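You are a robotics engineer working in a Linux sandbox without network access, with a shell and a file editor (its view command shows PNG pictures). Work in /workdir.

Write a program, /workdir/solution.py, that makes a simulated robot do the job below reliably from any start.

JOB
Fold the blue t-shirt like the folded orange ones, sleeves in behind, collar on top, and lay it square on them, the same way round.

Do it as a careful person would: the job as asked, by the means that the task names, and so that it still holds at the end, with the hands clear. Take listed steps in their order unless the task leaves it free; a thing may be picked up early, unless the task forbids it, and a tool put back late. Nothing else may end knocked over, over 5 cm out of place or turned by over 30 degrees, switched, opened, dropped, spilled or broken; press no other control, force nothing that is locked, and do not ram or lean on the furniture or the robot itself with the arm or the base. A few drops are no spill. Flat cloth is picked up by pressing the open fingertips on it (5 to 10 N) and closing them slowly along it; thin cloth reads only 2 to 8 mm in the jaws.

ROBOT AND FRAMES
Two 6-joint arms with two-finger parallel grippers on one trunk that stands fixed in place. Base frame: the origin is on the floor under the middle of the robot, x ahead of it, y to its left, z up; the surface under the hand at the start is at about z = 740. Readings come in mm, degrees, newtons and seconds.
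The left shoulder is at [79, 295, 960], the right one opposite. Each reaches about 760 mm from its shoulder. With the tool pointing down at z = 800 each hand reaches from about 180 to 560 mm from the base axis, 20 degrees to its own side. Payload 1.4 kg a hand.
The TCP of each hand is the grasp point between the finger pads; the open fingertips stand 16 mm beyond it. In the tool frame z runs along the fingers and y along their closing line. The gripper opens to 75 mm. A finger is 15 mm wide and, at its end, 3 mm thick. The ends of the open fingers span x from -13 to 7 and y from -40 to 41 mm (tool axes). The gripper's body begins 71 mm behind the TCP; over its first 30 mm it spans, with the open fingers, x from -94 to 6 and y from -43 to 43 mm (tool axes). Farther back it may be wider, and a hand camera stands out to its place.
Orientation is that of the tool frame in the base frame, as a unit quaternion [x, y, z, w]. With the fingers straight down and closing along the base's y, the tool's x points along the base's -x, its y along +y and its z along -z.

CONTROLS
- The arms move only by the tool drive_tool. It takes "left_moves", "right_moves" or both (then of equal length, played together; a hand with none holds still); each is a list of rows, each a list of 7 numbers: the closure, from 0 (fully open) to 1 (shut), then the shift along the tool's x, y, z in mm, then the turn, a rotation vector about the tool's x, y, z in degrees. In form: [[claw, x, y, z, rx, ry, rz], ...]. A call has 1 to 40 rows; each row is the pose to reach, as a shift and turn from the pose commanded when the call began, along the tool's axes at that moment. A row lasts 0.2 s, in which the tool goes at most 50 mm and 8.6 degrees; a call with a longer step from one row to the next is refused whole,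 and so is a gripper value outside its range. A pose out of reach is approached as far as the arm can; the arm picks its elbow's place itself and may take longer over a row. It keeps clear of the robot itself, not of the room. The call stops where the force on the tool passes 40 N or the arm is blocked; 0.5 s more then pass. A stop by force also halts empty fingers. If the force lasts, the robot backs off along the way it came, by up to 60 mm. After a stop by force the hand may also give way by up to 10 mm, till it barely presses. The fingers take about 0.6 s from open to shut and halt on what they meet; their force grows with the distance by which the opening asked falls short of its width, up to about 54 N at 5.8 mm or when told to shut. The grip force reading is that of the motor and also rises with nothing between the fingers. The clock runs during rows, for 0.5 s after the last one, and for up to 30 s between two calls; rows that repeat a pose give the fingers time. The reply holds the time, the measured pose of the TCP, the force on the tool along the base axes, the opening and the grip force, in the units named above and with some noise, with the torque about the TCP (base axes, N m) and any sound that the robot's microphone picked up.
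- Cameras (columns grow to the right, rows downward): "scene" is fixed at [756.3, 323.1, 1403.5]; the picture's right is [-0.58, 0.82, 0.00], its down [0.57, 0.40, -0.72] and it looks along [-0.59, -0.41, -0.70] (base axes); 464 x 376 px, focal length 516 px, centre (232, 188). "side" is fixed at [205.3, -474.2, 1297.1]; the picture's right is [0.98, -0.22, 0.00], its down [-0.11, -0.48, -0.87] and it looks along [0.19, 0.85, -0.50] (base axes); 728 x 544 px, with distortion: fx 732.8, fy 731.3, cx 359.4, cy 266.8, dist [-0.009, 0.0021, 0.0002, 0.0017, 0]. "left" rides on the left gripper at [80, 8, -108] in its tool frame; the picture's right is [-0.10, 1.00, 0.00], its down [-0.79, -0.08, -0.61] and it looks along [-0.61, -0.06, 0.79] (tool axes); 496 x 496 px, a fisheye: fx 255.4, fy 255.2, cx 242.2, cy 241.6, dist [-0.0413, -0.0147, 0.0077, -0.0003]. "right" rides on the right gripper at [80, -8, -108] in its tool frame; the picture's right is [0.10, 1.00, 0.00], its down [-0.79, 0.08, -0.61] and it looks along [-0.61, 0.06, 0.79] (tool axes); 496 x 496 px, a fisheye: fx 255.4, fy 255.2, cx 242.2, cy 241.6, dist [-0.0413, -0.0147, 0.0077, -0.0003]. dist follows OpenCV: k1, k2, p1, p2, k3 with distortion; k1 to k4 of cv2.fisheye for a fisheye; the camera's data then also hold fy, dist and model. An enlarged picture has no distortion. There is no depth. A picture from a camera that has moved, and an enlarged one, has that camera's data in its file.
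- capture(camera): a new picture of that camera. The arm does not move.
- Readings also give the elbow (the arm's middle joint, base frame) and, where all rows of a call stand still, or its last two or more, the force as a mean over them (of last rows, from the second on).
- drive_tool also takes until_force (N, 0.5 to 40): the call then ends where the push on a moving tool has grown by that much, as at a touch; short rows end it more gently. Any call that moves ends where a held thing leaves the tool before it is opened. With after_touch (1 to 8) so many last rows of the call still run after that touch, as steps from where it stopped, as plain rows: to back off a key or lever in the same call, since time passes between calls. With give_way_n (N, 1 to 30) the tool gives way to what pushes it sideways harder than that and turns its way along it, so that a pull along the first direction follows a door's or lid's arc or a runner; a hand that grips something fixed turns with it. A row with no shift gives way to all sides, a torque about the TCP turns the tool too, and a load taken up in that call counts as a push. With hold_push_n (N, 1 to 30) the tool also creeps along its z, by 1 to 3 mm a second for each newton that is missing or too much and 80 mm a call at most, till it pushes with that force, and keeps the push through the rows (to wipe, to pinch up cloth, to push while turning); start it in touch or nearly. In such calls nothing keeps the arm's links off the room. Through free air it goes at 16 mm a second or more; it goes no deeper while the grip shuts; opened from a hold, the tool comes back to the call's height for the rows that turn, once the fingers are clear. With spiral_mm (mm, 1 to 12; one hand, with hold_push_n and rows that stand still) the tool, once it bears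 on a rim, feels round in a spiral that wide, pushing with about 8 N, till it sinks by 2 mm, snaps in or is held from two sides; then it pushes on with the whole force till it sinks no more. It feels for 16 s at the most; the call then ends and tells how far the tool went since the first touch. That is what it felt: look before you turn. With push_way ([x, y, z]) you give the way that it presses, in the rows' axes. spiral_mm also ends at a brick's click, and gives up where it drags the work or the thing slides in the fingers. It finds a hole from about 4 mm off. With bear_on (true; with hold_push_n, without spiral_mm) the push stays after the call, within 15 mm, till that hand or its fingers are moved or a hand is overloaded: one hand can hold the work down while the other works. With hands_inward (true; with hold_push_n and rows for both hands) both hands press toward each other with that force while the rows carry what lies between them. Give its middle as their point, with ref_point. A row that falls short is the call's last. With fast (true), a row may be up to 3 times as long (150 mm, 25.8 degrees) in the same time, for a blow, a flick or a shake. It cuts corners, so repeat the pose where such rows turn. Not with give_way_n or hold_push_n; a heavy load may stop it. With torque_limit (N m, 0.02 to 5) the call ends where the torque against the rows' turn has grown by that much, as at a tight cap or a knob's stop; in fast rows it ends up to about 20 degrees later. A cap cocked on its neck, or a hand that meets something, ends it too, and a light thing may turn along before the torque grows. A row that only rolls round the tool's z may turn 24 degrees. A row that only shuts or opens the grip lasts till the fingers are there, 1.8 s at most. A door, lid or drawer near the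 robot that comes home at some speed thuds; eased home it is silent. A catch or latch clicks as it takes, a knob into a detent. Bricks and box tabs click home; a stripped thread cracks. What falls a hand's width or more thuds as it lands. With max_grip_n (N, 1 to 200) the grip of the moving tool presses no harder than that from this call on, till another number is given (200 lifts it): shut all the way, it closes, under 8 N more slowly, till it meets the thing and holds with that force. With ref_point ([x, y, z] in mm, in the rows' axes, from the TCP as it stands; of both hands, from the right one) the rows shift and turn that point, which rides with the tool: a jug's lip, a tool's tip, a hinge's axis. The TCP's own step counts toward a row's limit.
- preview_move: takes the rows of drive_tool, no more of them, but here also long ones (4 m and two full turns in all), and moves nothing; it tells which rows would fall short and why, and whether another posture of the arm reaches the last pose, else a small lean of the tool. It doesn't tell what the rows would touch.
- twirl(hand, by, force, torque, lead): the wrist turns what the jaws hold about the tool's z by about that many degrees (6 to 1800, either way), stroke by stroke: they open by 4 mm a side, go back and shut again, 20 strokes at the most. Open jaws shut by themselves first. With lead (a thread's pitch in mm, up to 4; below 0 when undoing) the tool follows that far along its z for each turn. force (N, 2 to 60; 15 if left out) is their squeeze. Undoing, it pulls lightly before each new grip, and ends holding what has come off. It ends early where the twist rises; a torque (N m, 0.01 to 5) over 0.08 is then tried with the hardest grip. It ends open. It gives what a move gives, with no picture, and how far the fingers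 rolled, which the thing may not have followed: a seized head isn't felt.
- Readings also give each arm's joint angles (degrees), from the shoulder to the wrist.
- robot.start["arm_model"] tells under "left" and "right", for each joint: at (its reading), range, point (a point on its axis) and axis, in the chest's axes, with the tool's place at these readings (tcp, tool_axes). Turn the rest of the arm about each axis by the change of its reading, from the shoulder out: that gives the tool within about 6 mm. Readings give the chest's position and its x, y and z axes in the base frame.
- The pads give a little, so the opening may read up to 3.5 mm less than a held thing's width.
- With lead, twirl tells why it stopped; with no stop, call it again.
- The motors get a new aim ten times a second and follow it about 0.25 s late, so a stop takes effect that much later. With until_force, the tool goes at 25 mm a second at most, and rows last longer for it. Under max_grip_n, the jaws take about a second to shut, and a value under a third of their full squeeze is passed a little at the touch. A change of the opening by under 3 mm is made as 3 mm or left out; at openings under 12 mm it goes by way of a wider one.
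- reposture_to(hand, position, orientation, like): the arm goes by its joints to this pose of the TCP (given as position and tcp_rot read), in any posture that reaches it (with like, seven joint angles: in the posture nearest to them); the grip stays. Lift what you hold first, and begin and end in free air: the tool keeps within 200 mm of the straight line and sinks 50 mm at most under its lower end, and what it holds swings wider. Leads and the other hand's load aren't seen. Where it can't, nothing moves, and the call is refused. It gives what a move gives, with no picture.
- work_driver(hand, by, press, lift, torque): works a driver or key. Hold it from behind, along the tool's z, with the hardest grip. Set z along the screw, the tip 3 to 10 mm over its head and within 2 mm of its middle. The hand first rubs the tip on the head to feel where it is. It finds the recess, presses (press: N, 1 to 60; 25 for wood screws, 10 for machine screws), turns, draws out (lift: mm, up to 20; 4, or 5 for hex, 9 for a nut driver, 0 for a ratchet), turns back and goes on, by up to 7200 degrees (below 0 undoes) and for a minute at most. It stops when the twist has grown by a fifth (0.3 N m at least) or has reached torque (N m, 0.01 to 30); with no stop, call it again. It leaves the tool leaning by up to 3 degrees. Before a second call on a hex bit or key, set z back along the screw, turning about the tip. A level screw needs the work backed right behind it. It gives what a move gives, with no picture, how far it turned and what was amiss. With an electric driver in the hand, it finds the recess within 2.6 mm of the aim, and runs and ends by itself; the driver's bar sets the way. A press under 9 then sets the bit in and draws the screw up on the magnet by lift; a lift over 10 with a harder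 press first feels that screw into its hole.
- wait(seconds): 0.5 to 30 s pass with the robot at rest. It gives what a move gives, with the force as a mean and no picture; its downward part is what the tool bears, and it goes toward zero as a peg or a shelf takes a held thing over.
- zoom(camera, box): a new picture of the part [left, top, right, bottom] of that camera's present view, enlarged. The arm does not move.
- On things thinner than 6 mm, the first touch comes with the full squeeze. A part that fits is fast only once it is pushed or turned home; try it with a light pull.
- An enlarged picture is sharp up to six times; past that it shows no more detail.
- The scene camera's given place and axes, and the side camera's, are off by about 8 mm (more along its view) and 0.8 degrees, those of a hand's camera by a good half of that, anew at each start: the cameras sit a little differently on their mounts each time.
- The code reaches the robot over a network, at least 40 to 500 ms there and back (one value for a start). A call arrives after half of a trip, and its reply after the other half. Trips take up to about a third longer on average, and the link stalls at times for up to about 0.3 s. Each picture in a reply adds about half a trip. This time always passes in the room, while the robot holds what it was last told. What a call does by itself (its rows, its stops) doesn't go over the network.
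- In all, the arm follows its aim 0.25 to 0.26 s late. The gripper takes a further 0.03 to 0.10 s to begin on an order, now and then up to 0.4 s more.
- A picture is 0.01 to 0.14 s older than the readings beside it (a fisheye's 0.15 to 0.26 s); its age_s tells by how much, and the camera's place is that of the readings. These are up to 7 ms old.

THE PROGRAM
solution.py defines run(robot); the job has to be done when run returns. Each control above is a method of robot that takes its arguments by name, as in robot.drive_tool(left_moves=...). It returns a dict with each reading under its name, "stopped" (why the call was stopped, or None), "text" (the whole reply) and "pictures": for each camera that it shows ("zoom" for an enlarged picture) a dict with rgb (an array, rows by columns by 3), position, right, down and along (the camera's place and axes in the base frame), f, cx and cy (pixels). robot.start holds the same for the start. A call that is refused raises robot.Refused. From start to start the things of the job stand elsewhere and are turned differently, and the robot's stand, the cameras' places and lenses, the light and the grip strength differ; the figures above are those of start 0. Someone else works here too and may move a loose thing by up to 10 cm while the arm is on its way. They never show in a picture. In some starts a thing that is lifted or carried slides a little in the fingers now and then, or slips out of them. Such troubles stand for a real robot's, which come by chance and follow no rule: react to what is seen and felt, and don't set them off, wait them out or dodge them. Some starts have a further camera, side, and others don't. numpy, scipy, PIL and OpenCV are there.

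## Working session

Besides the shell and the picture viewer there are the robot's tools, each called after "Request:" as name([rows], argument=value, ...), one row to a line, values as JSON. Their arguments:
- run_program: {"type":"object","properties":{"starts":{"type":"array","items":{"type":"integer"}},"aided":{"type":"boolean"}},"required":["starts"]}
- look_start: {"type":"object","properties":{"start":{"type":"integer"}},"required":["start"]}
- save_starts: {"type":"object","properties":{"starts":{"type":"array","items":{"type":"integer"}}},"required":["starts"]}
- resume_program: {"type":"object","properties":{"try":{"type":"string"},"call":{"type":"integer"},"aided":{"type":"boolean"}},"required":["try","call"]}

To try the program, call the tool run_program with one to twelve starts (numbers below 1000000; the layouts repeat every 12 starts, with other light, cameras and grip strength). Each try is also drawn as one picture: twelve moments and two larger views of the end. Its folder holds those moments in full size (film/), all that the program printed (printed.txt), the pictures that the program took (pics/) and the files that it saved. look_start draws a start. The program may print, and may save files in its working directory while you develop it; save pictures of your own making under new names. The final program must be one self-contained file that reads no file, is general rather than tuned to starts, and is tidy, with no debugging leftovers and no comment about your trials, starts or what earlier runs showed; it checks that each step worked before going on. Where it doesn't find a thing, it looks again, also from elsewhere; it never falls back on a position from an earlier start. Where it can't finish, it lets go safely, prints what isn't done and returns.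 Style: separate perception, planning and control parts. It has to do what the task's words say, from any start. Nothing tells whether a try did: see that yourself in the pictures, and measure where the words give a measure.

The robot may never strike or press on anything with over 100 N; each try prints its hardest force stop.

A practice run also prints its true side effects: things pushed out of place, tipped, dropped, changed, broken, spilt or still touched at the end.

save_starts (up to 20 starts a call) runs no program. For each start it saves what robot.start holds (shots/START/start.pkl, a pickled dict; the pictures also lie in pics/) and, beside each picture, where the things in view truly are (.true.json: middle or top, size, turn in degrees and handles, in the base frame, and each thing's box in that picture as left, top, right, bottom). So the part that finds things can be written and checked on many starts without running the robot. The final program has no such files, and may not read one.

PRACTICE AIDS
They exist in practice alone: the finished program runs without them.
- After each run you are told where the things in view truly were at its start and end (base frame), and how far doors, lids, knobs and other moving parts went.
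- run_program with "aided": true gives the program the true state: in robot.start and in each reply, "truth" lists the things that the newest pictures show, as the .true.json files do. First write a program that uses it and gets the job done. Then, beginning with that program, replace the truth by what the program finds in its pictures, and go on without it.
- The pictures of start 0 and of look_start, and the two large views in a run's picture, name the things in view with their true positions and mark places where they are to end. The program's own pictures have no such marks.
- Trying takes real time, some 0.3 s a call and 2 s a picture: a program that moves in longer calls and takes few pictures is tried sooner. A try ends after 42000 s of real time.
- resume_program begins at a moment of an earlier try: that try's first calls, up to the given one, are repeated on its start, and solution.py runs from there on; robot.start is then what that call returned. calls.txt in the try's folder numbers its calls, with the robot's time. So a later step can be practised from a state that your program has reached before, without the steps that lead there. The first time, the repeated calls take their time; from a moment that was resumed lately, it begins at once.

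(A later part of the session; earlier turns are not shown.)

View /workdir/dev/sheet_scene.png

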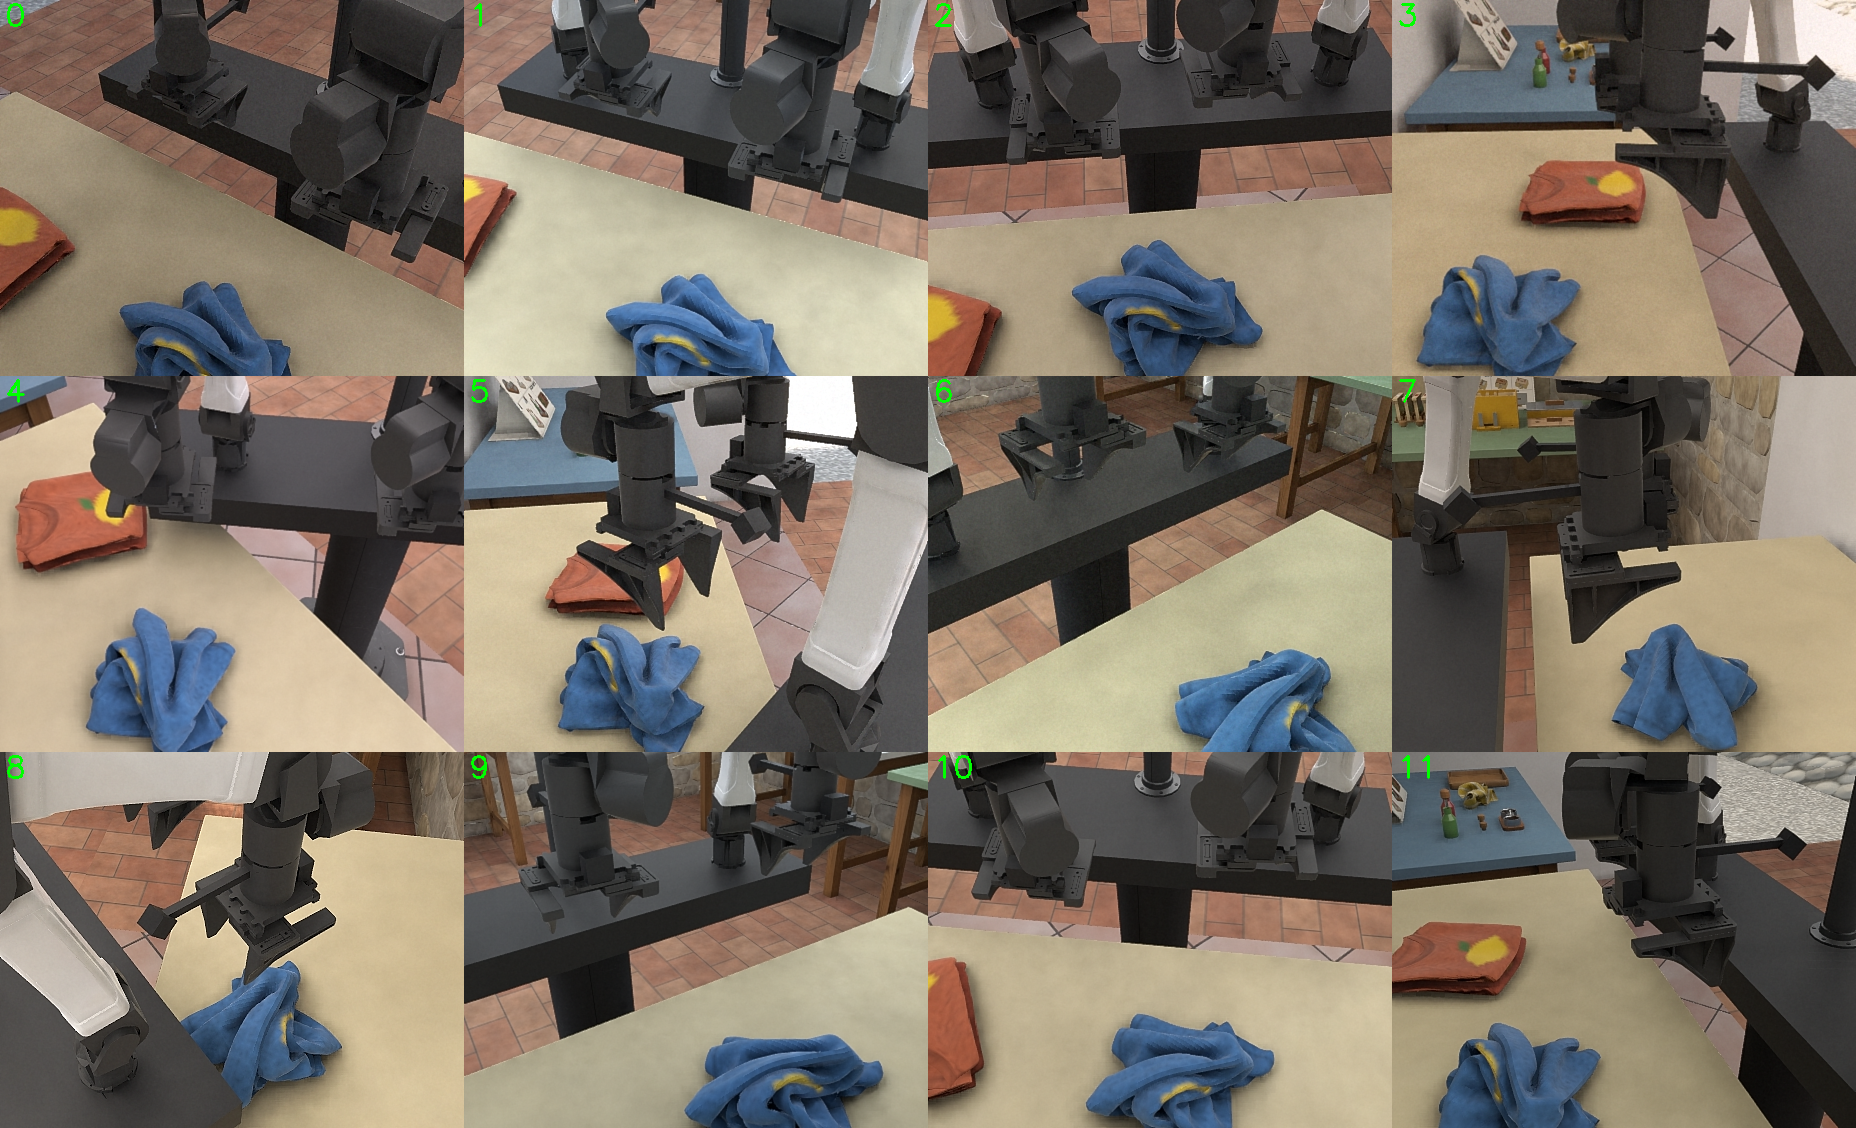

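View /workdir/dev/sheet_left.png

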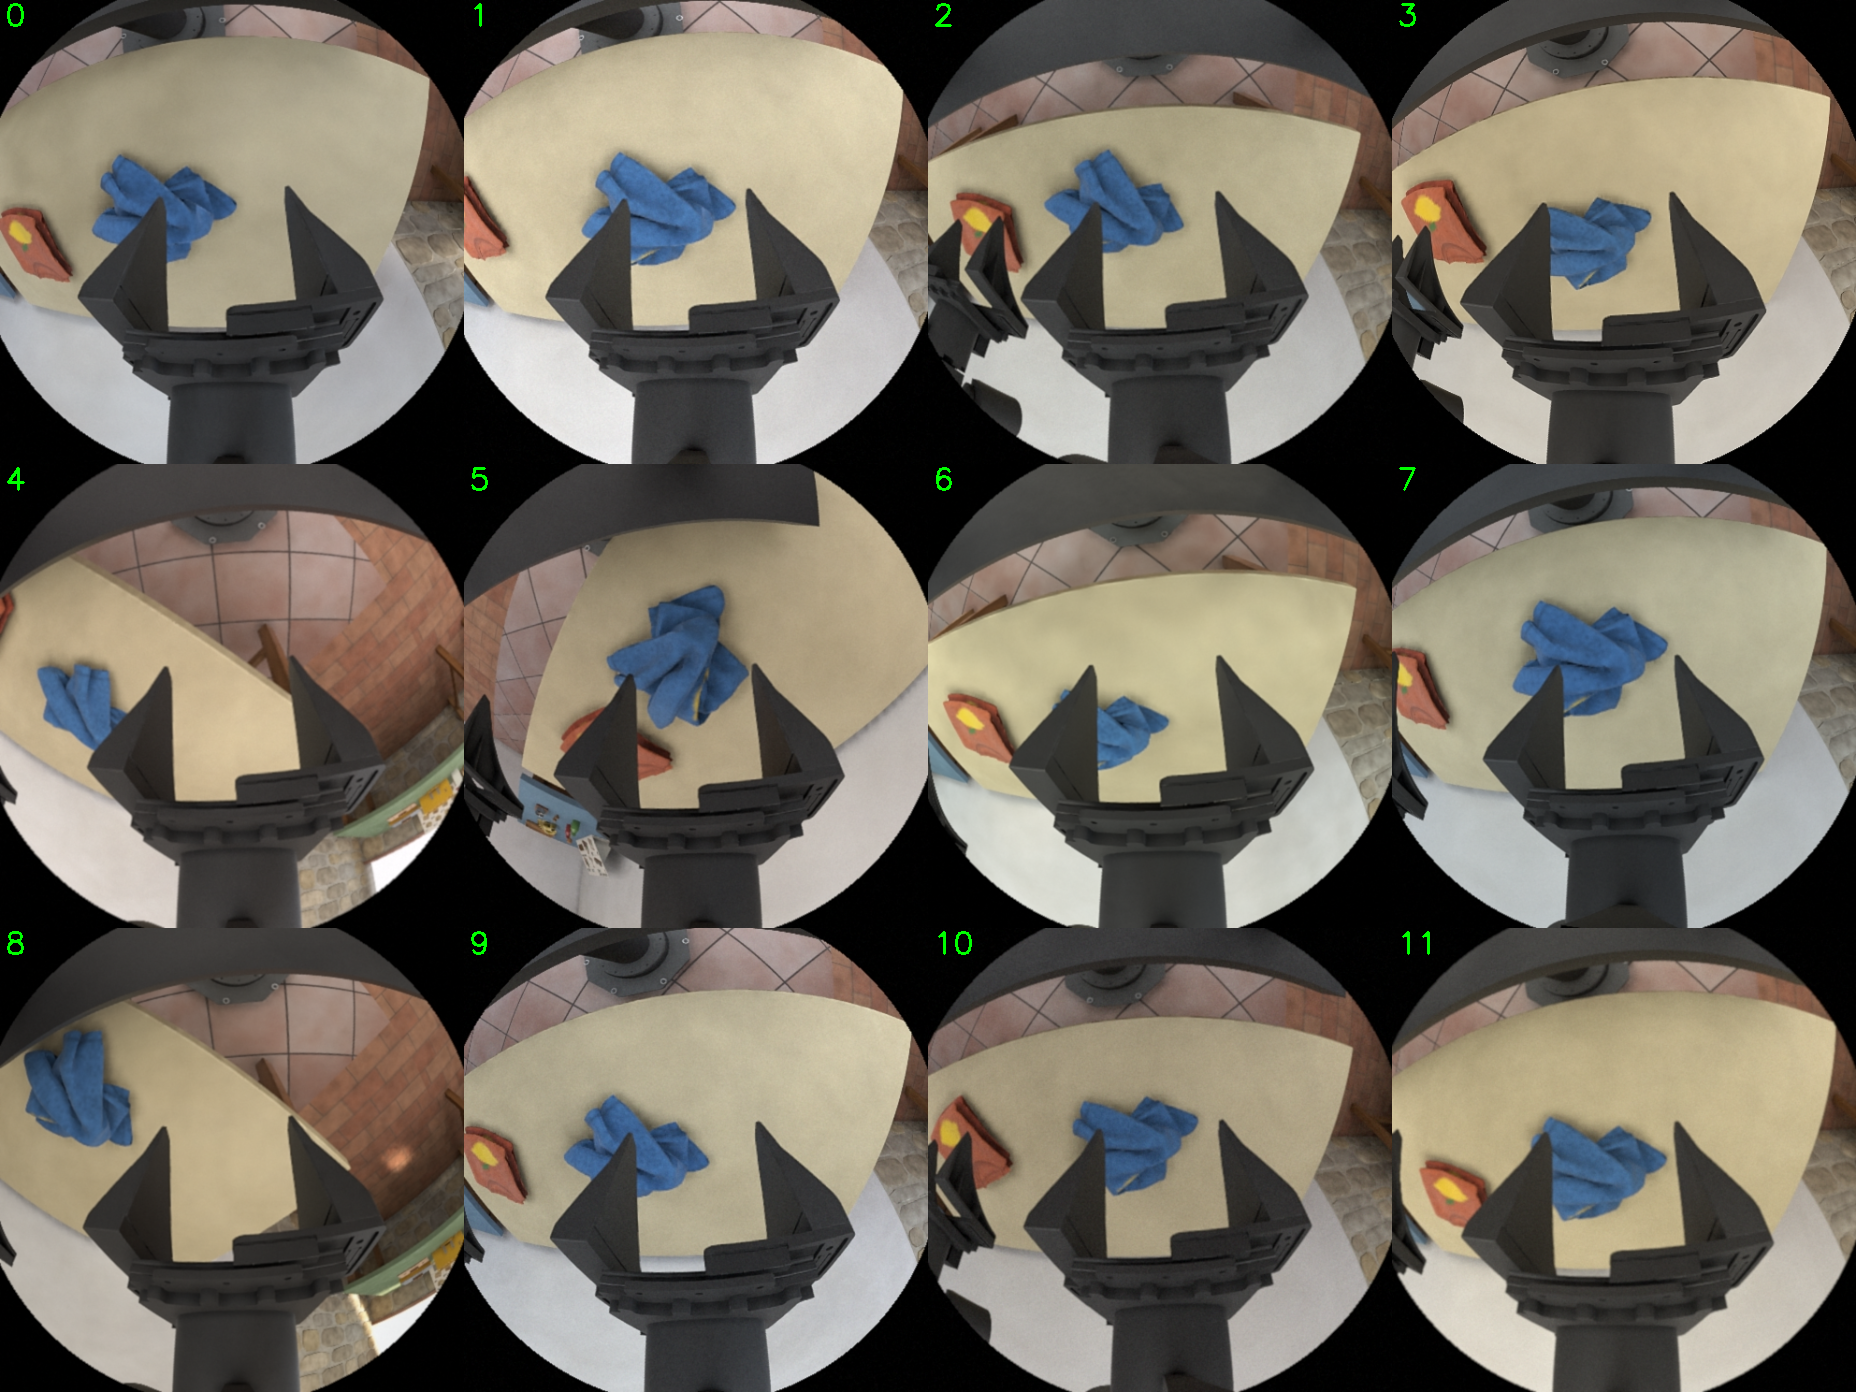

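View /workdir/dev/sheet_right.png

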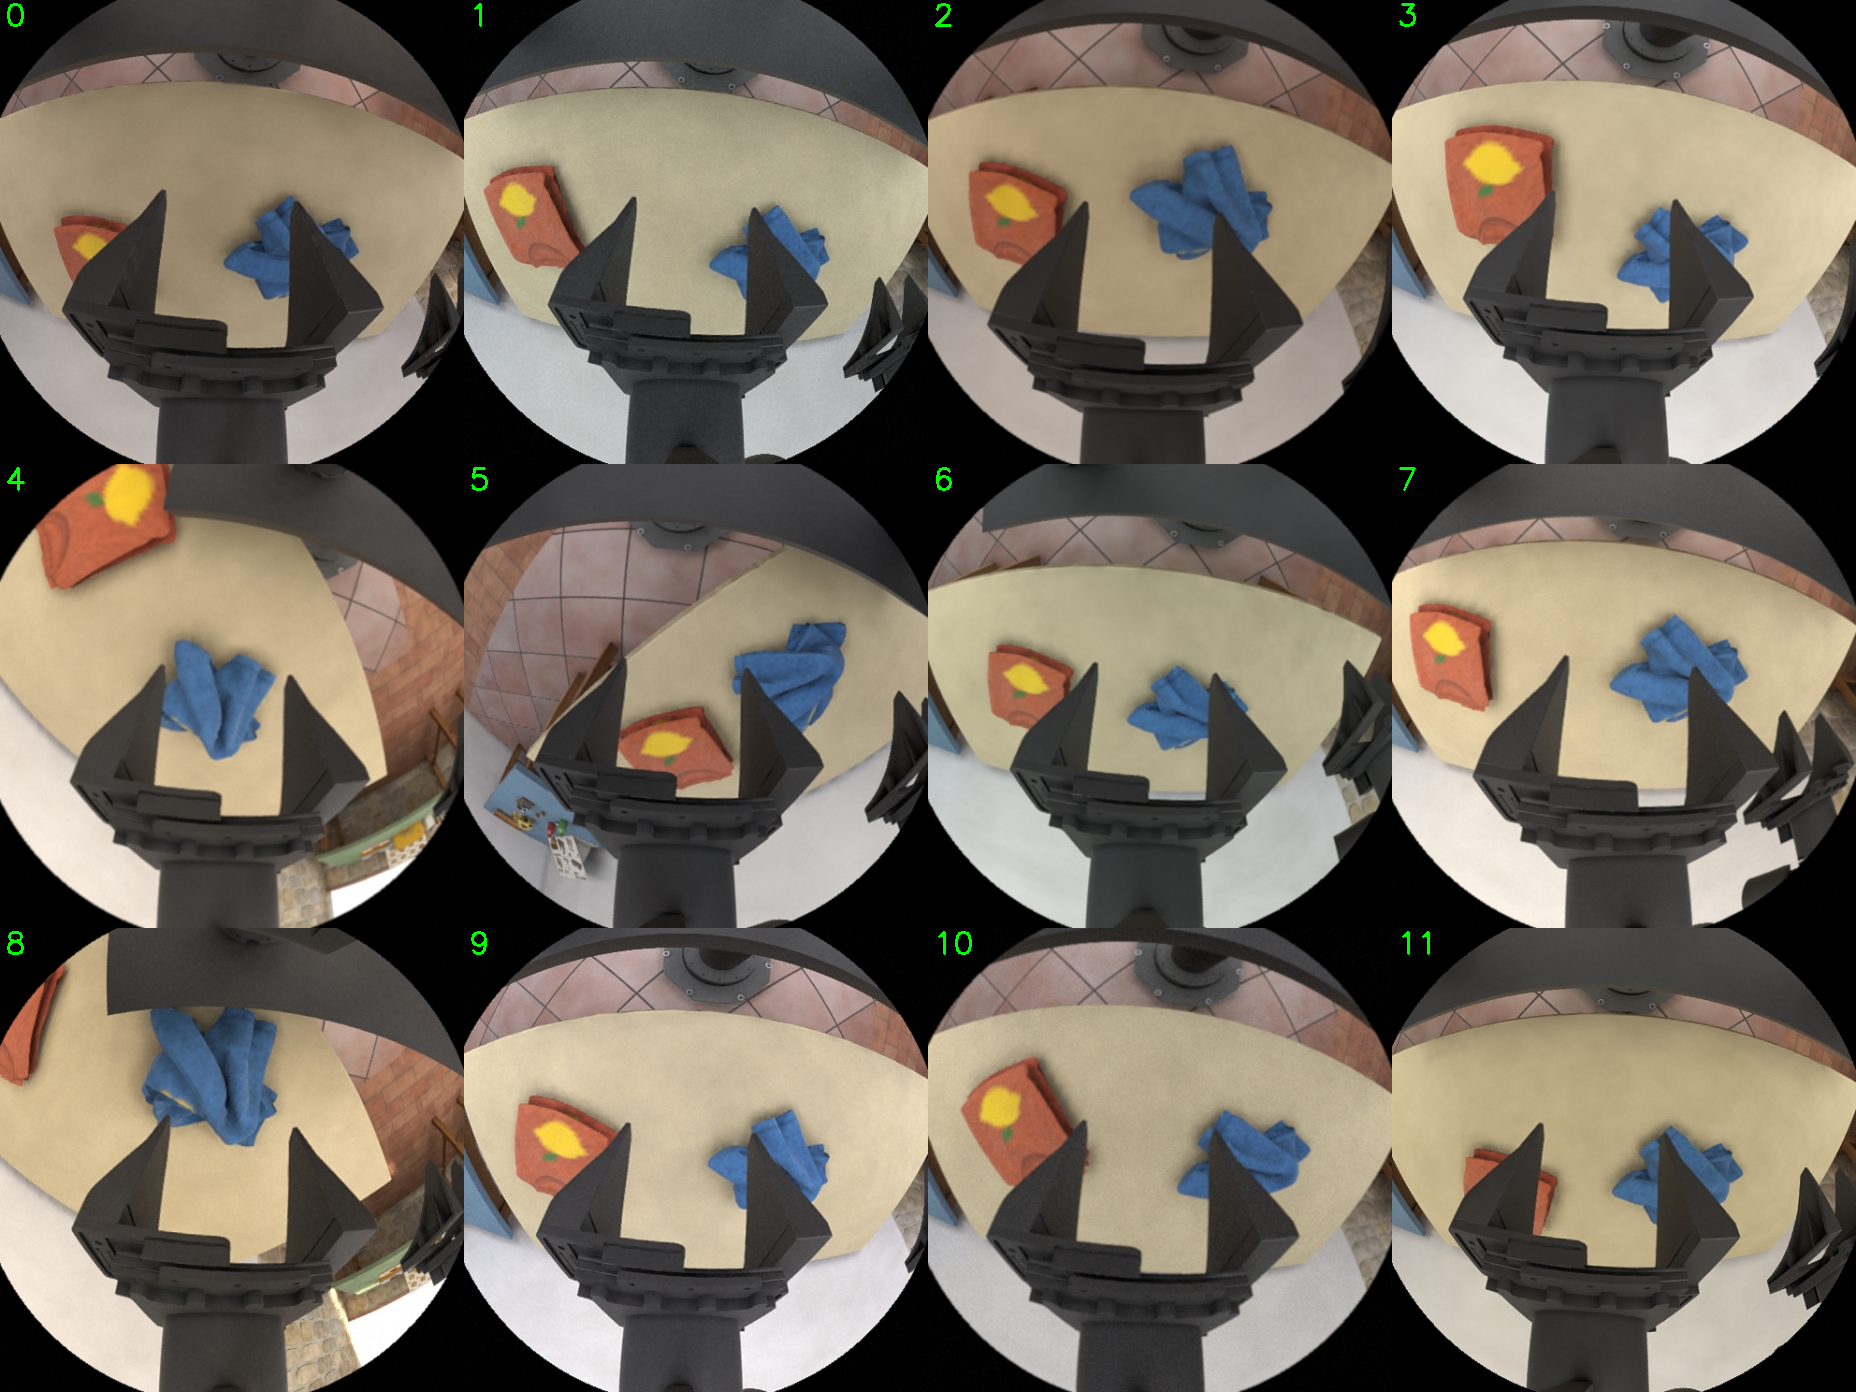

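View /workdir/dev/sheet_side.png

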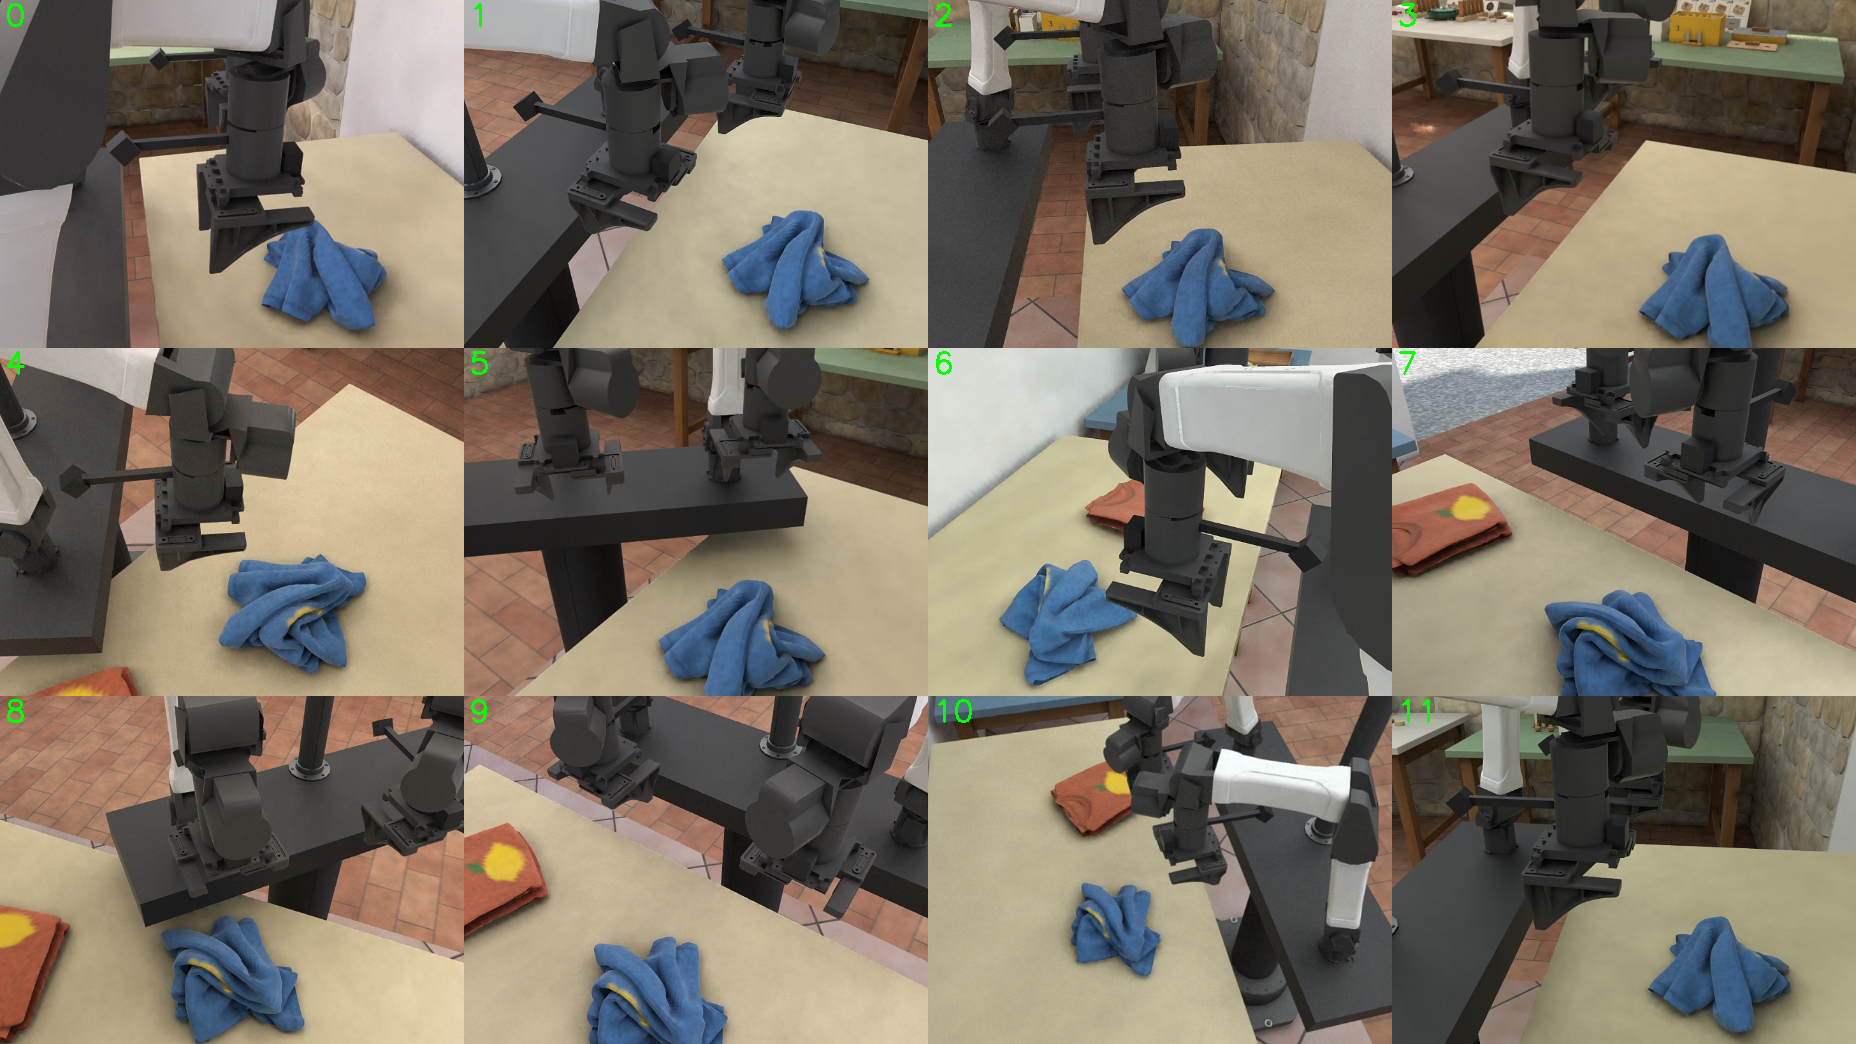

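```bash
cd /workdir; cat > dev/chk0.py <<'E'
import pickle,numpy as np,cv2,json,glob
from scipy.spatial.transform import Rotation as Rot
np.set_printoptions(precision=1,suppress=True,linewidth=150)
def fk(m,q):
    R=np.eye(3);t=np.zeros(3);pts=[]
    for p,a,d in zip(m['point'],m['axis'],np.array(q)-m['at']):
        p=np.array(p);a=np.array(a)
        pts.append((R@p+t,R@a))
        if np.linalg.norm(a)<.5: continue
        r=Rot.from_rotvec(np.radians(d)*a/np.linalg.norm(a)).as_matrix()
        t=R@(p-r@p)+t;R=R@r
    return R@m['tcp']+t,R@np.array(m['tool_axes']).T,pts
for i in (0,5):
  s=pickle.load(open(f'shots/{i}/start.pkl','rb'))
  for h in ('left','right'):
    m=s['arm_model'][h]
    p,R,pts=fk(m,[0,0,0,90,90,90,0])
    print(h,p,R.round(3).tolist());
    for a,b in pts: print('   ',a,b.round(2))
    for j in (0,1,3,4,5,6):
        q=np.array([0,0,0,90,90,90,0.]);q[j]+=10
        print(j,fk(m,q)[0]-p)
def proj(c,P):
    d=np.atleast_2d(P)-c['position'];x=d@c['right'];y=d@c['down'];z=d@c['along']
    r=np.hypot(x,y);th=np.arctan2(r,z);k=c['dist'];td=th*(1+k[0]*th**2+k[1]*th**4+k[2]*th**6+k[3]*th**8)
    return np.c_[c['cx']+c['f']*td*x/r,c['cy']+c['fy']*td*y/r]
for i in range(20):
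    s=pickle.load(open(f'shots/{i}/start.pkl','rb'))
    o=[]
    for h in ('left','right'):
        j=json.load(open(f'shots/{i}/pics/000_{h}.true.json'))
        for t in j['things']:
            if t['name'].startswith('blue'):
                b=t['box'];o.append((np.array([(b[0]+b[2])/2,(b[1]+b[3])/2])-proj(s['pictures'][h],np.array(t['centre']))[0]))
    print(i,o,s['left_position'],s['right_position'],s['pictures']['left']['f'],s['pictures']['left']['rgb'].shape, 'side' in s['pictures'])
E
python3 dev/chk0.py
```

```text
left [281.  300.   83.7] [[-1.0, 0.0, -0.0], [0.0, 1.0, 0.0], [0.0, 0.0, -1.0]]
    [ 60.  300.  -40.9] [ 0.  0. -1.]
    [ 80.  299.9  -0. ] [0. 1. 0.]
    [ 80.  299.9  -0. ] [0. 0. 0.]
    [ 80.1 300.  264. ] [0. 1. 0.]
    [325.  299.9 324. ] [ 0.  1. -0.]
    [364.5 300.  249.9] [ 1. -0. -0.]
    [325.  300.  214.7] [ 0. -0.  1.]
0 [ -3.4 -38.4   0. ]
1 [ 11.5  -0.  -36.2]
3 [-34.4   0.  -32.2]
4 [-41.1   0.   11.3]
5 [ 0.  28.9  2.5]
6 [ 0.7 -7.6 -0. ]
right [ 281.  -300.    83.7] [[-1.0, -0.0, 0.0], [-0.0, 1.0, 0.0], [-0.0, 0.0, -1.0]]
    [  60.  -300.   -40.9] [0. 0. 1.]
    [  80. -300.   -0.] [0. 1. 0.]
    [  80. -300.   -0.] [0. 0. 0.]
    [  80.  -299.9  264. ] [ 0.  1. -0.]
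    [ 325. -300.  324.] [0. 1. 0.]
    [ 364.5 -300.   250. ] [-1. -0. -0.]
    [ 325.  -300.   214.7] [ 0.  0. -1.]
0 [-3.4 38.4  0. ]
1 [ 11.5  -0.  -36.2]
3 [-34.3   0.  -32.2]
4 [-41.    0.   11.3]
5 [  0.  -28.9   2.5]
6 [0.7 7.6 0. ]
left [281.  300.   83.7] [[-1.0, -0.0, 0.0], [-0.0, 1.0, -0.0], [-0.0, -0.0, -1.0]]
    [ 60.  300.  -40.9] [ 0.  0. -1.]
    [ 80. 300.   0.] [0. 1. 0.]
    [ 80. 300.   0.] [0. 0. 0.]
    [ 80. 300. 264.] [0. 1. 0.]
    [325.  299.9 324. ] [0. 1. 0.]
    [364.5 300.  250. ] [ 1. -0.  0.]
    [325.  300.  214.7] [-0.  0.  1.]
0 [ -3.4 -38.4   0. ]
1 [ 11.5  -0.  -36.2]
3 [-34.4   0.  -32.2]
4 [-41.1   0.   11.3]
5 [ 0.  28.9  2.5]
6 [ 0.7 -7.6  0. ]
right [ 281.  -300.    83.7] [[-1.0, -0.0, 0.0], [-0.0, 1.0, -0.0], [-0.0, -0.0, -1.0]]
    [  60.  -300.   -40.9] [0. 0. 1.]
    [  80. -300.    0.] [-0.  1.  0.]
    [  80. -300.    0.] [0. 0. 0.]
    [  80. -300.  264.] [-0.  1.  0.]
    [ 325.  -299.9  324.1] [-0.  1.  0.]
    [ 364.5 -300.   250. ] [-1. -0. -0.]
    [ 325.1 -300.   214.8] [ 0. -0. -1.]
0 [-3.4 38.4  0. ]
1 [ 11.5   0.  -36.2]
3 [-34.4  -0.  -32.2]
4 [-41.1  -0.   11.3]
5 [  0.  -28.9   2.5]
6 [0.7 7.7 0. ]
0 [array([  7.6, -21.3]), array([ 6.8, -5.8])] [332.5, 214.6, 977.1] [267.4, -57.8, 977.1] 255.4 (496, 496, 3) True
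1 [array([  1.3, -18.8]), array([ 1.2, -6.8])] [337.7, 204.4, 976.8] [267.0, -52.2, 977.3] 255.4 (496, 496, 3) True
2 [array([  5. , -23.6]), array([ -7.2, -23.6])] [265.9, 58.8, 1013.3] [297.1, -152.7, 977.0] 255.4 (496, 496, 3) True
3 [array([12.7, -8.4]), array([ 4. , -2.4])] [304.0, 135.1, 1008.5] [316.4, -109.8, 976.9] 255.4 (496, 496, 3) True
4 [array([-3.1, -0.3]), array([2. , 4.2])] [270.7, -28.4, 978.8] [275.3, -356.1, 976.7] 255.4 (496, 496, 3) True
5 [array([ -1.5, -16.6]), array([-13.8,  -7.4])] [261.2, 296.2, 976.7] [268.2, 51.6, 975.5] 255.4 (496, 496, 3) True
6 [array([15.4, -9.3]), array([ -3.1, -13.5])] [264.4, 67.3, 977.6] [273.6, -192.1, 1023.3] 255.4 (496, 496, 3) True
7 [array([ 13. , -13.3]), array([ -5.1, -27.1])] [308.0, 127.6, 977.4] [256.4, -88.6, 998.6] 255.4 (496, 496, 3) True
8 [array([ 13.4, -14.8]), array([ -2.4, -16.7])] [268.4, -53.2, 977.2] [226.1, -322.3, 976.4] 255.4 (496, 496, 3) True
9 [array([ 14.4, -26.2]), array([  2.3, -18.1])] [331.6, 213.7, 977.0] [320.1, -93.6, 976.9] 255.4 (496, 496, 3) True
10 [array([-3. , -6.2]), array([ -2.6, -12.8])] [302.1, 142.6, 1023.6] [320.7, -97.1, 976.9] 255.4 (496, 496, 3) True
11 [array([13.6, -4.3]), array([ -6.6, -13.4])] [293.7, 161.3, 977.1] [265.4, -68.1, 976.9] 255.4 (496, 496, 3) True
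12 [array([  4.6, -13.8]), array([ 2. , -5.3])] [307.0, 130.0, 977.4] [254.9, -96.3, 1026.1] 255.4 (496, 496, 3) True
13 [array([  6. , -12.8]), array([ 3.5, -7.7])] [345.8, 265.1, 976.6] [267.8, -47.8, 977.4] 255.4 (496, 496, 3) True
14 [array([  3. , -27.8]), array([ -4. , -22.2])] [263.8, 74.9, 977.3] [302.7, -139.7, 1002.5] 255.4 (496, 496, 3) True
15 [array([10.5, -6.9]), array([-18.7,  -0.9])] [296.7, 154.8, 1008.0] [265.3, -72.8, 977.1] 255.4 (496, 496, 3) True
16 [array([-8.2, -2.1]), array([-9.2,  3.3])] [270.1, -41.3, 977.9] [251.2, -374.5, 1028.3] 255.4 (496, 496, 3) True
17 [array([ -3.6, -14.8]), array([-11.3,  -6.4])] [268.7, 291.1, 1027.2] [272.0, 15.9, 976.3] 255.4 (496, 496, 3) True
18 [array([15.8, -7.4]), array([-8. , -8.7])] [272.7, 25.4, 977.4] [297.6, -259.3, 977.0] 255.4 (496, 496, 3) True
19 [array([ 9.3, -8.8]), array([ -4.6, -35. ])] [308.9, 130.8, 999.2] [295.4, -149.8, 976.9] 255.4 (496, 496, 3) True
```

```bash
cd /workdir; cat > dev/lib0.py <<'E'
import time, pickle, os
import numpy as np, cv2
from scipy.spatial.transform import Rotation as Rot, Slerp
np.set_printoptions(precision=1,suppress=True,linewidth=160)
SIDE={'left':1,'right':-1}
LO=np.array([-148,-88,2,-88,2,-118.]);HI=np.array([173,118,175,88,178,118.])
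def rot(axis,deg): return Rot.from_euler(axis,deg,degrees=True).as_matrix()
DOWN=np.diag([-1.,1,-1])
def fk(hand,q):
    s=SIDE[hand]
    R=rot('z',-s*q[0]);p=np.array([60,300.*s,960])+R@[20,0,0]
    R=R@rot('y',q[1]);p=p+R@[0,0,264]
    R=R@rot('y',q[2]-90);p=p+R@[245,0,60]
    R=R@rot('y',q[3]-90);p=p+R@[0,0,-74]
    R=R@rot('x',s*(q[4]-90))@rot('z',s*q[5])
    return p+R@[-44,0,-166.3],R@DOWN
def ik(hand,p,R):
    s=SIDE[hand]
    w=np.asarray(p)-R@[44,0,166.3]-[60,300.*s,960]
    az=np.degrees(np.arctan2(w[1],w[0]))
    pitch,a,b=Rot.from_matrix(rot('z',-az)@R@DOWN).as_euler('YXZ',degrees=True)
    r=np.hypot(w[0],w[1])-20+74*np.sin(np.radians(pitch));z=w[2]+74*np.cos(np.radians(pitch))
    L=np.hypot(245,60);d=np.hypot(r,z)
    c=(d*d-264**2-L*L)/(2*264*L)
    if abs(c)>1: return None
    e=np.arccos(c)
    q2=np.degrees(np.arctan2(r,z)-np.arctan2(L*np.sin(e),264+L*np.cos(e)))
    q3=np.degrees(e+np.arctan2(60,245))
    return np.array([-s*az,q2,q3,pitch-q2-q3+180,90+s*a,s*b])
def ok(q,m=1): return q is not None and np.all(q>=LO+m) and np.all(q<=HI-m)
def tool(yaw=0,tilt=0,roll=0):
    return rot('z',yaw)@rot('y',-tilt)@rot('z',roll)@DOWN
class Bot:
    def __init__(s,robot,cmd=None):
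        s.r=robot;s.last=robot.start;s.n=0;s.t0=time.time()
        s.cmd={h:s.pose(h) for h in SIDE};s.grip={h:float(np.clip(1-s.last[h+'_grip_width']/75,0,1)) for h in SIDE}
        for h in SIDE:
            if s.grip[h]>.8:s.grip[h]=1.
    def pose(s,h): return np.array(s.last[h+'_position'],float),Rot.from_quat(s.last[h+'_tcp_rot']).as_matrix()
    def q(s,h): return np.array(s.last[h+'_joint angles'])[[0,1,3,4,5,6]]
    def play(s,paths,**kw):
        n=max(len(p) for p in paths.values())
        for i in range(0,n,40):
            a={};end={}
            for h,path in paths.items():
                path=list(path)+[path[-1]]*(n-len(path))
                p0,R0=s.cmd[h]
                a[h+'_moves']=[[float(g),*map(float,R0.T@(p-p0)),*map(float,Rot.from_matrix(R0.T@R).as_rotvec(degrees=True))] for p,R,g in path[i:i+40]]
                end[h]=path[i:i+40][-1]
            t=time.time()
            s.last=s.r.drive_tool(**a,**kw)
            for h in paths:
                s.cmd[h]=end[h][:2];s.grip[h]=end[h][2]
                p,R=s.pose(h)
                print(f"  t={s.last['time_s']:.1f} real={time.time()-t:.1f} {h[0]} cmd",end[h][0],'err',p-end[h][0],Rot.from_matrix(R@end[h][1].T).as_rotvec(degrees=True),'F',s.last[h+'_force'],'w',s.last[h+'_grip_width'],s.last['stopped'],flush=True)
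                if s.last['stopped'] or 'hold_push_n' in kw: s.cmd[h]=(p,R)
            if s.last['stopped']: print(s.last['text']);return False
        return True
    def line(s,h,pts,step=45,ang=8,start=None):
        p0,R0,g0=start or (*s.cmd[h],s.grip[h]);out=[]
        for p,R,g in pts:
            p=np.array(p,float);R=R0 if R is None else R;g=g0 if g is None else g
            rv=Rot.from_matrix(R0.T@R).as_rotvec()
            n=int(max(1,np.ceil(np.linalg.norm(p-p0)/step),np.ceil(np.degrees(np.linalg.norm(rv))/ang)))
            out+=[(p0+(p-p0)*k/n,R0@Rot.from_rotvec(rv*k/n).as_matrix(),g) for k in range(1,n+1)]
            p0,R0,g0=p,R,g
        return out
    def joint(s,h,q1,g=None):
        q0=ik(h,*s.cmd[h]);q1=np.array(q1,float);g=s.grip[h] if g is None else g
        for n in range(1,200):
            P=[fk(h,q0+(q1-q0)*k/n) for k in range(n+1)]
            if all(np.linalg.norm(a[0]-b[0])<48 and Rot.from_matrix(a[1].T@b[1]).magnitude()<np.radians(8.3) for a,b in zip(P,P[1:])): break
        return [(p,R,g) for p,R in P[1:]]
    def snap(s,cam,tag='',box=None):
        t=time.time()
        r=s.r.capture(camera=cam) if box is None else s.r.zoom(camera=cam,box=box)
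        pic=dict(r['pictures'][cam if box is None else 'zoom']);pic['rgb']=np.array(pic['rgb'])
        s.n+=1
        pickle.dump({'pic':pic,'cam':cam,'read':{k:v for k,v in r.items() if k!='pictures'}},open(f'shot_{s.n:03d}_{cam}_{tag}.pkl','wb'))
        print('  snap',s.n,cam,tag,pic['rgb'].shape,f'real={time.time()-t:.1f}',flush=True)
        s.last=r
        return pic
E
cat > solution.py <<'E'
import sys,os
sys.path.insert(0,'/workdir/dev')
from lib0 import *
def run(robot):
    print(os.getcwd())
    b=Bot(robot)
    print(robot.start['truth'])
    b.play({'left':b.joint('left',[35,-15,70,85,90,0]),'right':b.joint('right',[35,-15,70,85,90,0])})
    print(b.last['text']);print(b.last.keys(),b.last['pictures'].keys())
    b.snap('left');b.snap('right');b.snap('left','z',[60,0,436,280])
    c=np.array(robot.start['truth']['things'][0]['centre'] if isinstance(robot.start['truth'],dict) else robot.start['truth'][0]['centre'])
    R=tool(-27,0)
    b.play({'left':b.joint('left',ik('left',[c[0],c[1],900],R))})
    b.snap('left')
    b.play({'left':b.line('left',[([c[0],c[1],790],R,0)],step=25)})
    b.snap('left')
    b.play({'left':b.line('left',[([c[0],c[1],790],R,1)])})
    b.play({'left':b.line('left',[([c[0],c[1],950],R,1),([480,50,1350],tool(-30,80),1)])})
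    b.snap('right');b.snap('left');b.snap('side')
    t=time.time();robot.wait(seconds=2);print(time.time()-t)
E
python3 -c "
import sys;sys.path.insert(0,'dev')
from lib0 import *
s=pickle.load(open('shots/0/start.pkl','rb'))
for h in SIDE:
    q=np.array(s[h+'_joint angles'])[[0,1,3,4,5,6]];p,R=fk(h,q);print(p,s[h+'_position'],ik(h,p,R),q,Rot.from_matrix(R).as_quat())
    q=q+[5,10,-20,-30,25,40];print(ik(h,*fk(h,q))-q)
print(fk('left',[35,-15,70,85,90,0]),ik('left',[490,77,790],tool(-27)),ik('left',[490,77,900],tool(-27)),ik('left',[480,50,1350],tool(-30,80)))
"
```

```text
[332.6 214.4 977.2] [332.5, 214.6, 977.1] [15.2 12.  91.9 75.9 90.1 15.1] [15.2 12.  91.9 75.9 90.1 15.1] [0. 1. 0. 0.]
[-0.  0. -0.  0.  0.  0.]
[267.2 -57.9 976.7] [267.4, -57.8, 977.1] [44.  16.6 86.2 76.9 90.1 43.9] [44.  16.6 86.2 76.9 90.1 43.9] [-0.  1.  0.  0.]
[ 0.  0. -0. -0.  0. -0.]
(array([ 255.5,  163.1, 1192.3]), array([[-0.6,  0.6,  0.5],
       [ 0.4,  0.8, -0.4],
       [-0.6,  0. , -0.8]])) [27.4 76.1 26.2 77.8 90.   0.4] None None
```

```bash
cd /workdir; sed -i 's/R=tool(-27,0)/R=tool(-27,20)/; s/(\[480,50,1350\],tool(-30,80),1)/([500,80,1350],tool(-27,95),1)/' solution.py; python3 -c "
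import sys;sys.path.insert(0,'dev')
from lib0 import *
print(ik('left',[490,77,790],tool(-27,20)),ik('left',[490,77,950],tool(-27,20)),ik('left',[500,80,1350],tool(-27,95)))
"
```

```text
[27.4 47.7 81.2 31.1 90.1  0.4] [27.4 41.  55.5 63.5 90.1  0.4] [26.3  5.7 61.6 17.8 89.3  0.1]
```

Request:
run_program(starts=[0], aided=true)

```text
start 0: the program ran to its end; ended at 18 s after 14 calls; force stops 0; side effects: ct tee is still touched; picture: runs/003_start0/film.png
truly, at the start (base frame, mm): blue t-shirt middle [490.0, 77.0, 766.0], its own corners (two of the hem, then the upper outer ends) [[435.0, 53.0, 746.0], [461.0, 101.0, 742.0], [500.0, 44.0, 741.0], [486.0, 223.0, 747.0]], the middle of its top edge [529.0, 116.0, 742.0], 20% lying open; folded orange t-shirt middle [560.0, -316.0, 771.0], turned -92.0 degrees; folded orange t-shirt middle [557.0, -315.0, 750.0], turned -95.0 degrees
truly, at the end (base frame, mm): blue t-shirt middle [542.0, 61.0, 1280.0], its own corners (two of the hem, then the upper outer ends) [[505.0, 14.0, 1079.0], [590.0, 46.0, 1212.0], [614.0, 46.0, 1223.0], [581.0, 87.0, 1174.0]], the middle of its top edge [589.0, 88.0, 1283.0], 10% lying open
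t_top_z': [761.0, 781.0]}, {'name': 'folded orange t-shirt', 'centre': [557.0, -315.0, 750.0], 'size': [215.0, 244.0, 21.0], 'yaw': -95.0, 'tilt': 0, 'foot_top_z': [738.0, 762.0]}]
  t=2.2 real=1.7 l cmd [ 255.5  163.1 1192.3] err [-0.2 -0.1 -0.8] [-0.2  0.1  0.1] F [-0.1, 3.3, -7.1] w 75.1 None
  t=2.2 real=1.7 r cmd [ 255.5 -163.1 1192.3] err [-0.1  1.9 -2.5] [-0.1  0.2  0.2] F [-2.8, 2.1, -6.9] w 75.1 None
time_s: 2.2
left_position: [255.3, 163.0, 1191.5]
left_tcp_rot: [0.281, 0.897, -0.104, 0.326]
left_force: [-0.1, 3.3, -7.1]
left_moment: [-0.09, -0.11, -0.12]
left_grip_width: 75.1
left_gripper_force: 0.1
left_joint angles: [35.0, -15.1, 0.0, 70.3, 84.8, 89.9, 0.2]
left_elbow: [20.1, 328.0, 1215.0]
right_position: [255.4, -161.2, 1189.8]
right_tcp_rot: [-0.284, 0.897, 0.103, 0.324]
right_force: [-2.8, 2.1, -6.9]
right_moment: [-0.06, -0.04, -0.15]
right_grip_width: 75.1
right_gripper_force: 0.1
right_joint angles: [35.5, -15.1, 0.0, 70.8, 84.5, 90.2, 0.3]
right_elbow: [19.9, -328.0, 1215.1]
left joints allow a turn about the tool's z of: [130.0, -130.0]
right joints allow a turn about the tool's z of: [130.0, -130.0]
chest position: [-0.0, 0.1, 960.2]
chest axes: [[1.0, 0.0, 0.0], [0.0, 1.0, 0.0], [0.0, 0.0, 1.0]]
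dict_keys(['stopped', 'text', 'time_s', 'left_position', 'left_tcp_rot', 'left_force', 'left_moment', 'left_grip_width', 'left_gripper_force', 'left_joint angles', 'left_elbow', 'right_position', 'right_tcp_rot', 'right_force', 'right_moment', 'right_grip_width', 'right_gripper_force', 'right_joint angles', 'right_elbow', "left joints allow a turn about the tool's z of", "right joints allow a turn about the tool's z of", 'chest position', 'chest axes', 'truth', 'pictures']) dict_keys([])
  snap 1 left  (496, 496, 3) real=1.1
  snap 2 right  (496, 496, 3) real=1.3
  snap 3 left z (496, 496, 3) real=0.7
  t=5.5 real=2.0 l cmd [490.  77. 900.] err [-3.7 -4.4 -1.7] [ 0.2  0.2 -0.5] F [-9.2, 6.2, -2.4] w 75.1 None
  snap 4 left  (496, 496, 3) real=1.0
  t=7.4 real=17.8 l cmd [490.  77. 790.] err [ 1.6 -3.3  5.1] [-0.4 -0.8 -0. ] F [-2.5, 0.1, 3.1] w 75.1 None
  snap 5 left  (496, 496, 3) real=5.9
  t=10.5 real=98.4 l cmd [490.  77. 790.] err [ 1.1 -2.1  2.6] [-0.4 -0.4 -0.1] F [0.3, 0.2, 0.8] w 9.6 None
  t=14.0 real=112.6 l cmd [ 500.   80. 1350.] err [  3.2  -0.3 -12.6] [0.8 2.  0.5] F [-7.2, 2.2, -9.6] w 9.2 None
  snap 6 right  (496, 496, 3) real=5.0
  snap 7 left  (496, 496, 3) real=6.6
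  snap 8 side  (544, 728, 3) real=6.5
55.5530219078064
```

```bash
cd /workdir; ls -R runs/003_start0 | head -70; cat runs/003_start0/calls.txt; head -c 600 runs/003_start0/printed.txt
```

```text
runs/003_start0:
calls.txt
film
film.png
pics
printed.txt
shot_001_left_.pkl
shot_002_right_.pkl
shot_003_left_z.pkl
shot_004_left_.pkl
shot_005_left_.pkl
shot_006_right_.pkl
shot_007_left_.pkl
shot_008_side_.pkl
solution.py

runs/003_start0/film:
00_0s.png
01_0s.png
02_5s.png
03_5s.png
04_5s.png
05_11s.png
06_11s.png
07_17s.png
08_17s.png
09_17s.png
10_18s.png
11_18s.png

runs/003_start0/pics:
000_left.json
000_left.png
000_right.json
000_right.png
000_scene.json
000_scene.png
000_side.json
000_side.png
002_left.json
002_left.png
003_right.json
003_right.png
004_zoom.json
004_zoom.png
007_left.json
007_left.png
009_left.json
009_left.png
013_right.json
013_right.png
014_left.json
014_left.png
015_side.json
015_side.png
1 2.2 s drive_tool
2 2.4 s capture
3 2.6 s capture
4 2.9 s zoom
5 5.5 s drive_tool
6 5.6 s capture
7 7.4 s drive_tool
8 7.7 s capture
9 10.5 s drive_tool
10 14.0 s drive_tool
11 14.2 s capture
12 14.4 s capture
13 14.7 s capture
14 17.5 s wait
/workdir/runs/003_start0
[{'name': 'blue t-shirt', 'centre': [490.0, 77.0, 766.0], 'corners': [[499.0, -56.0, 769.0], [604.0, 113.0, 743.0], [475.0, 226.0, 748.0], [366.0, 42.0, 745.0]], 'top_z': 820.0, 'own_corners': [[435.0, 53.0, 746.0], [461.0, 101.0, 742.0], [500.0, 44.0, 741.0], [486.0, 223.0, 747.0]], 'lies_open': 0.2, 'neck': [529.0, 116.0, 742.0]}, {'name': 'folded orange t-shirt', 'centre': [560.0, -316.0, 771.0], 'size': [215.0, 244.0, 21.0], 'yaw': -92.0, 'tilt': 0, 'foot_top_z': [761.0, 781.0]}, {'name': 'folded orange t-shirt', 'centre': [557.0, -315.0, 750.0], 'size': [215.0, 24
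```

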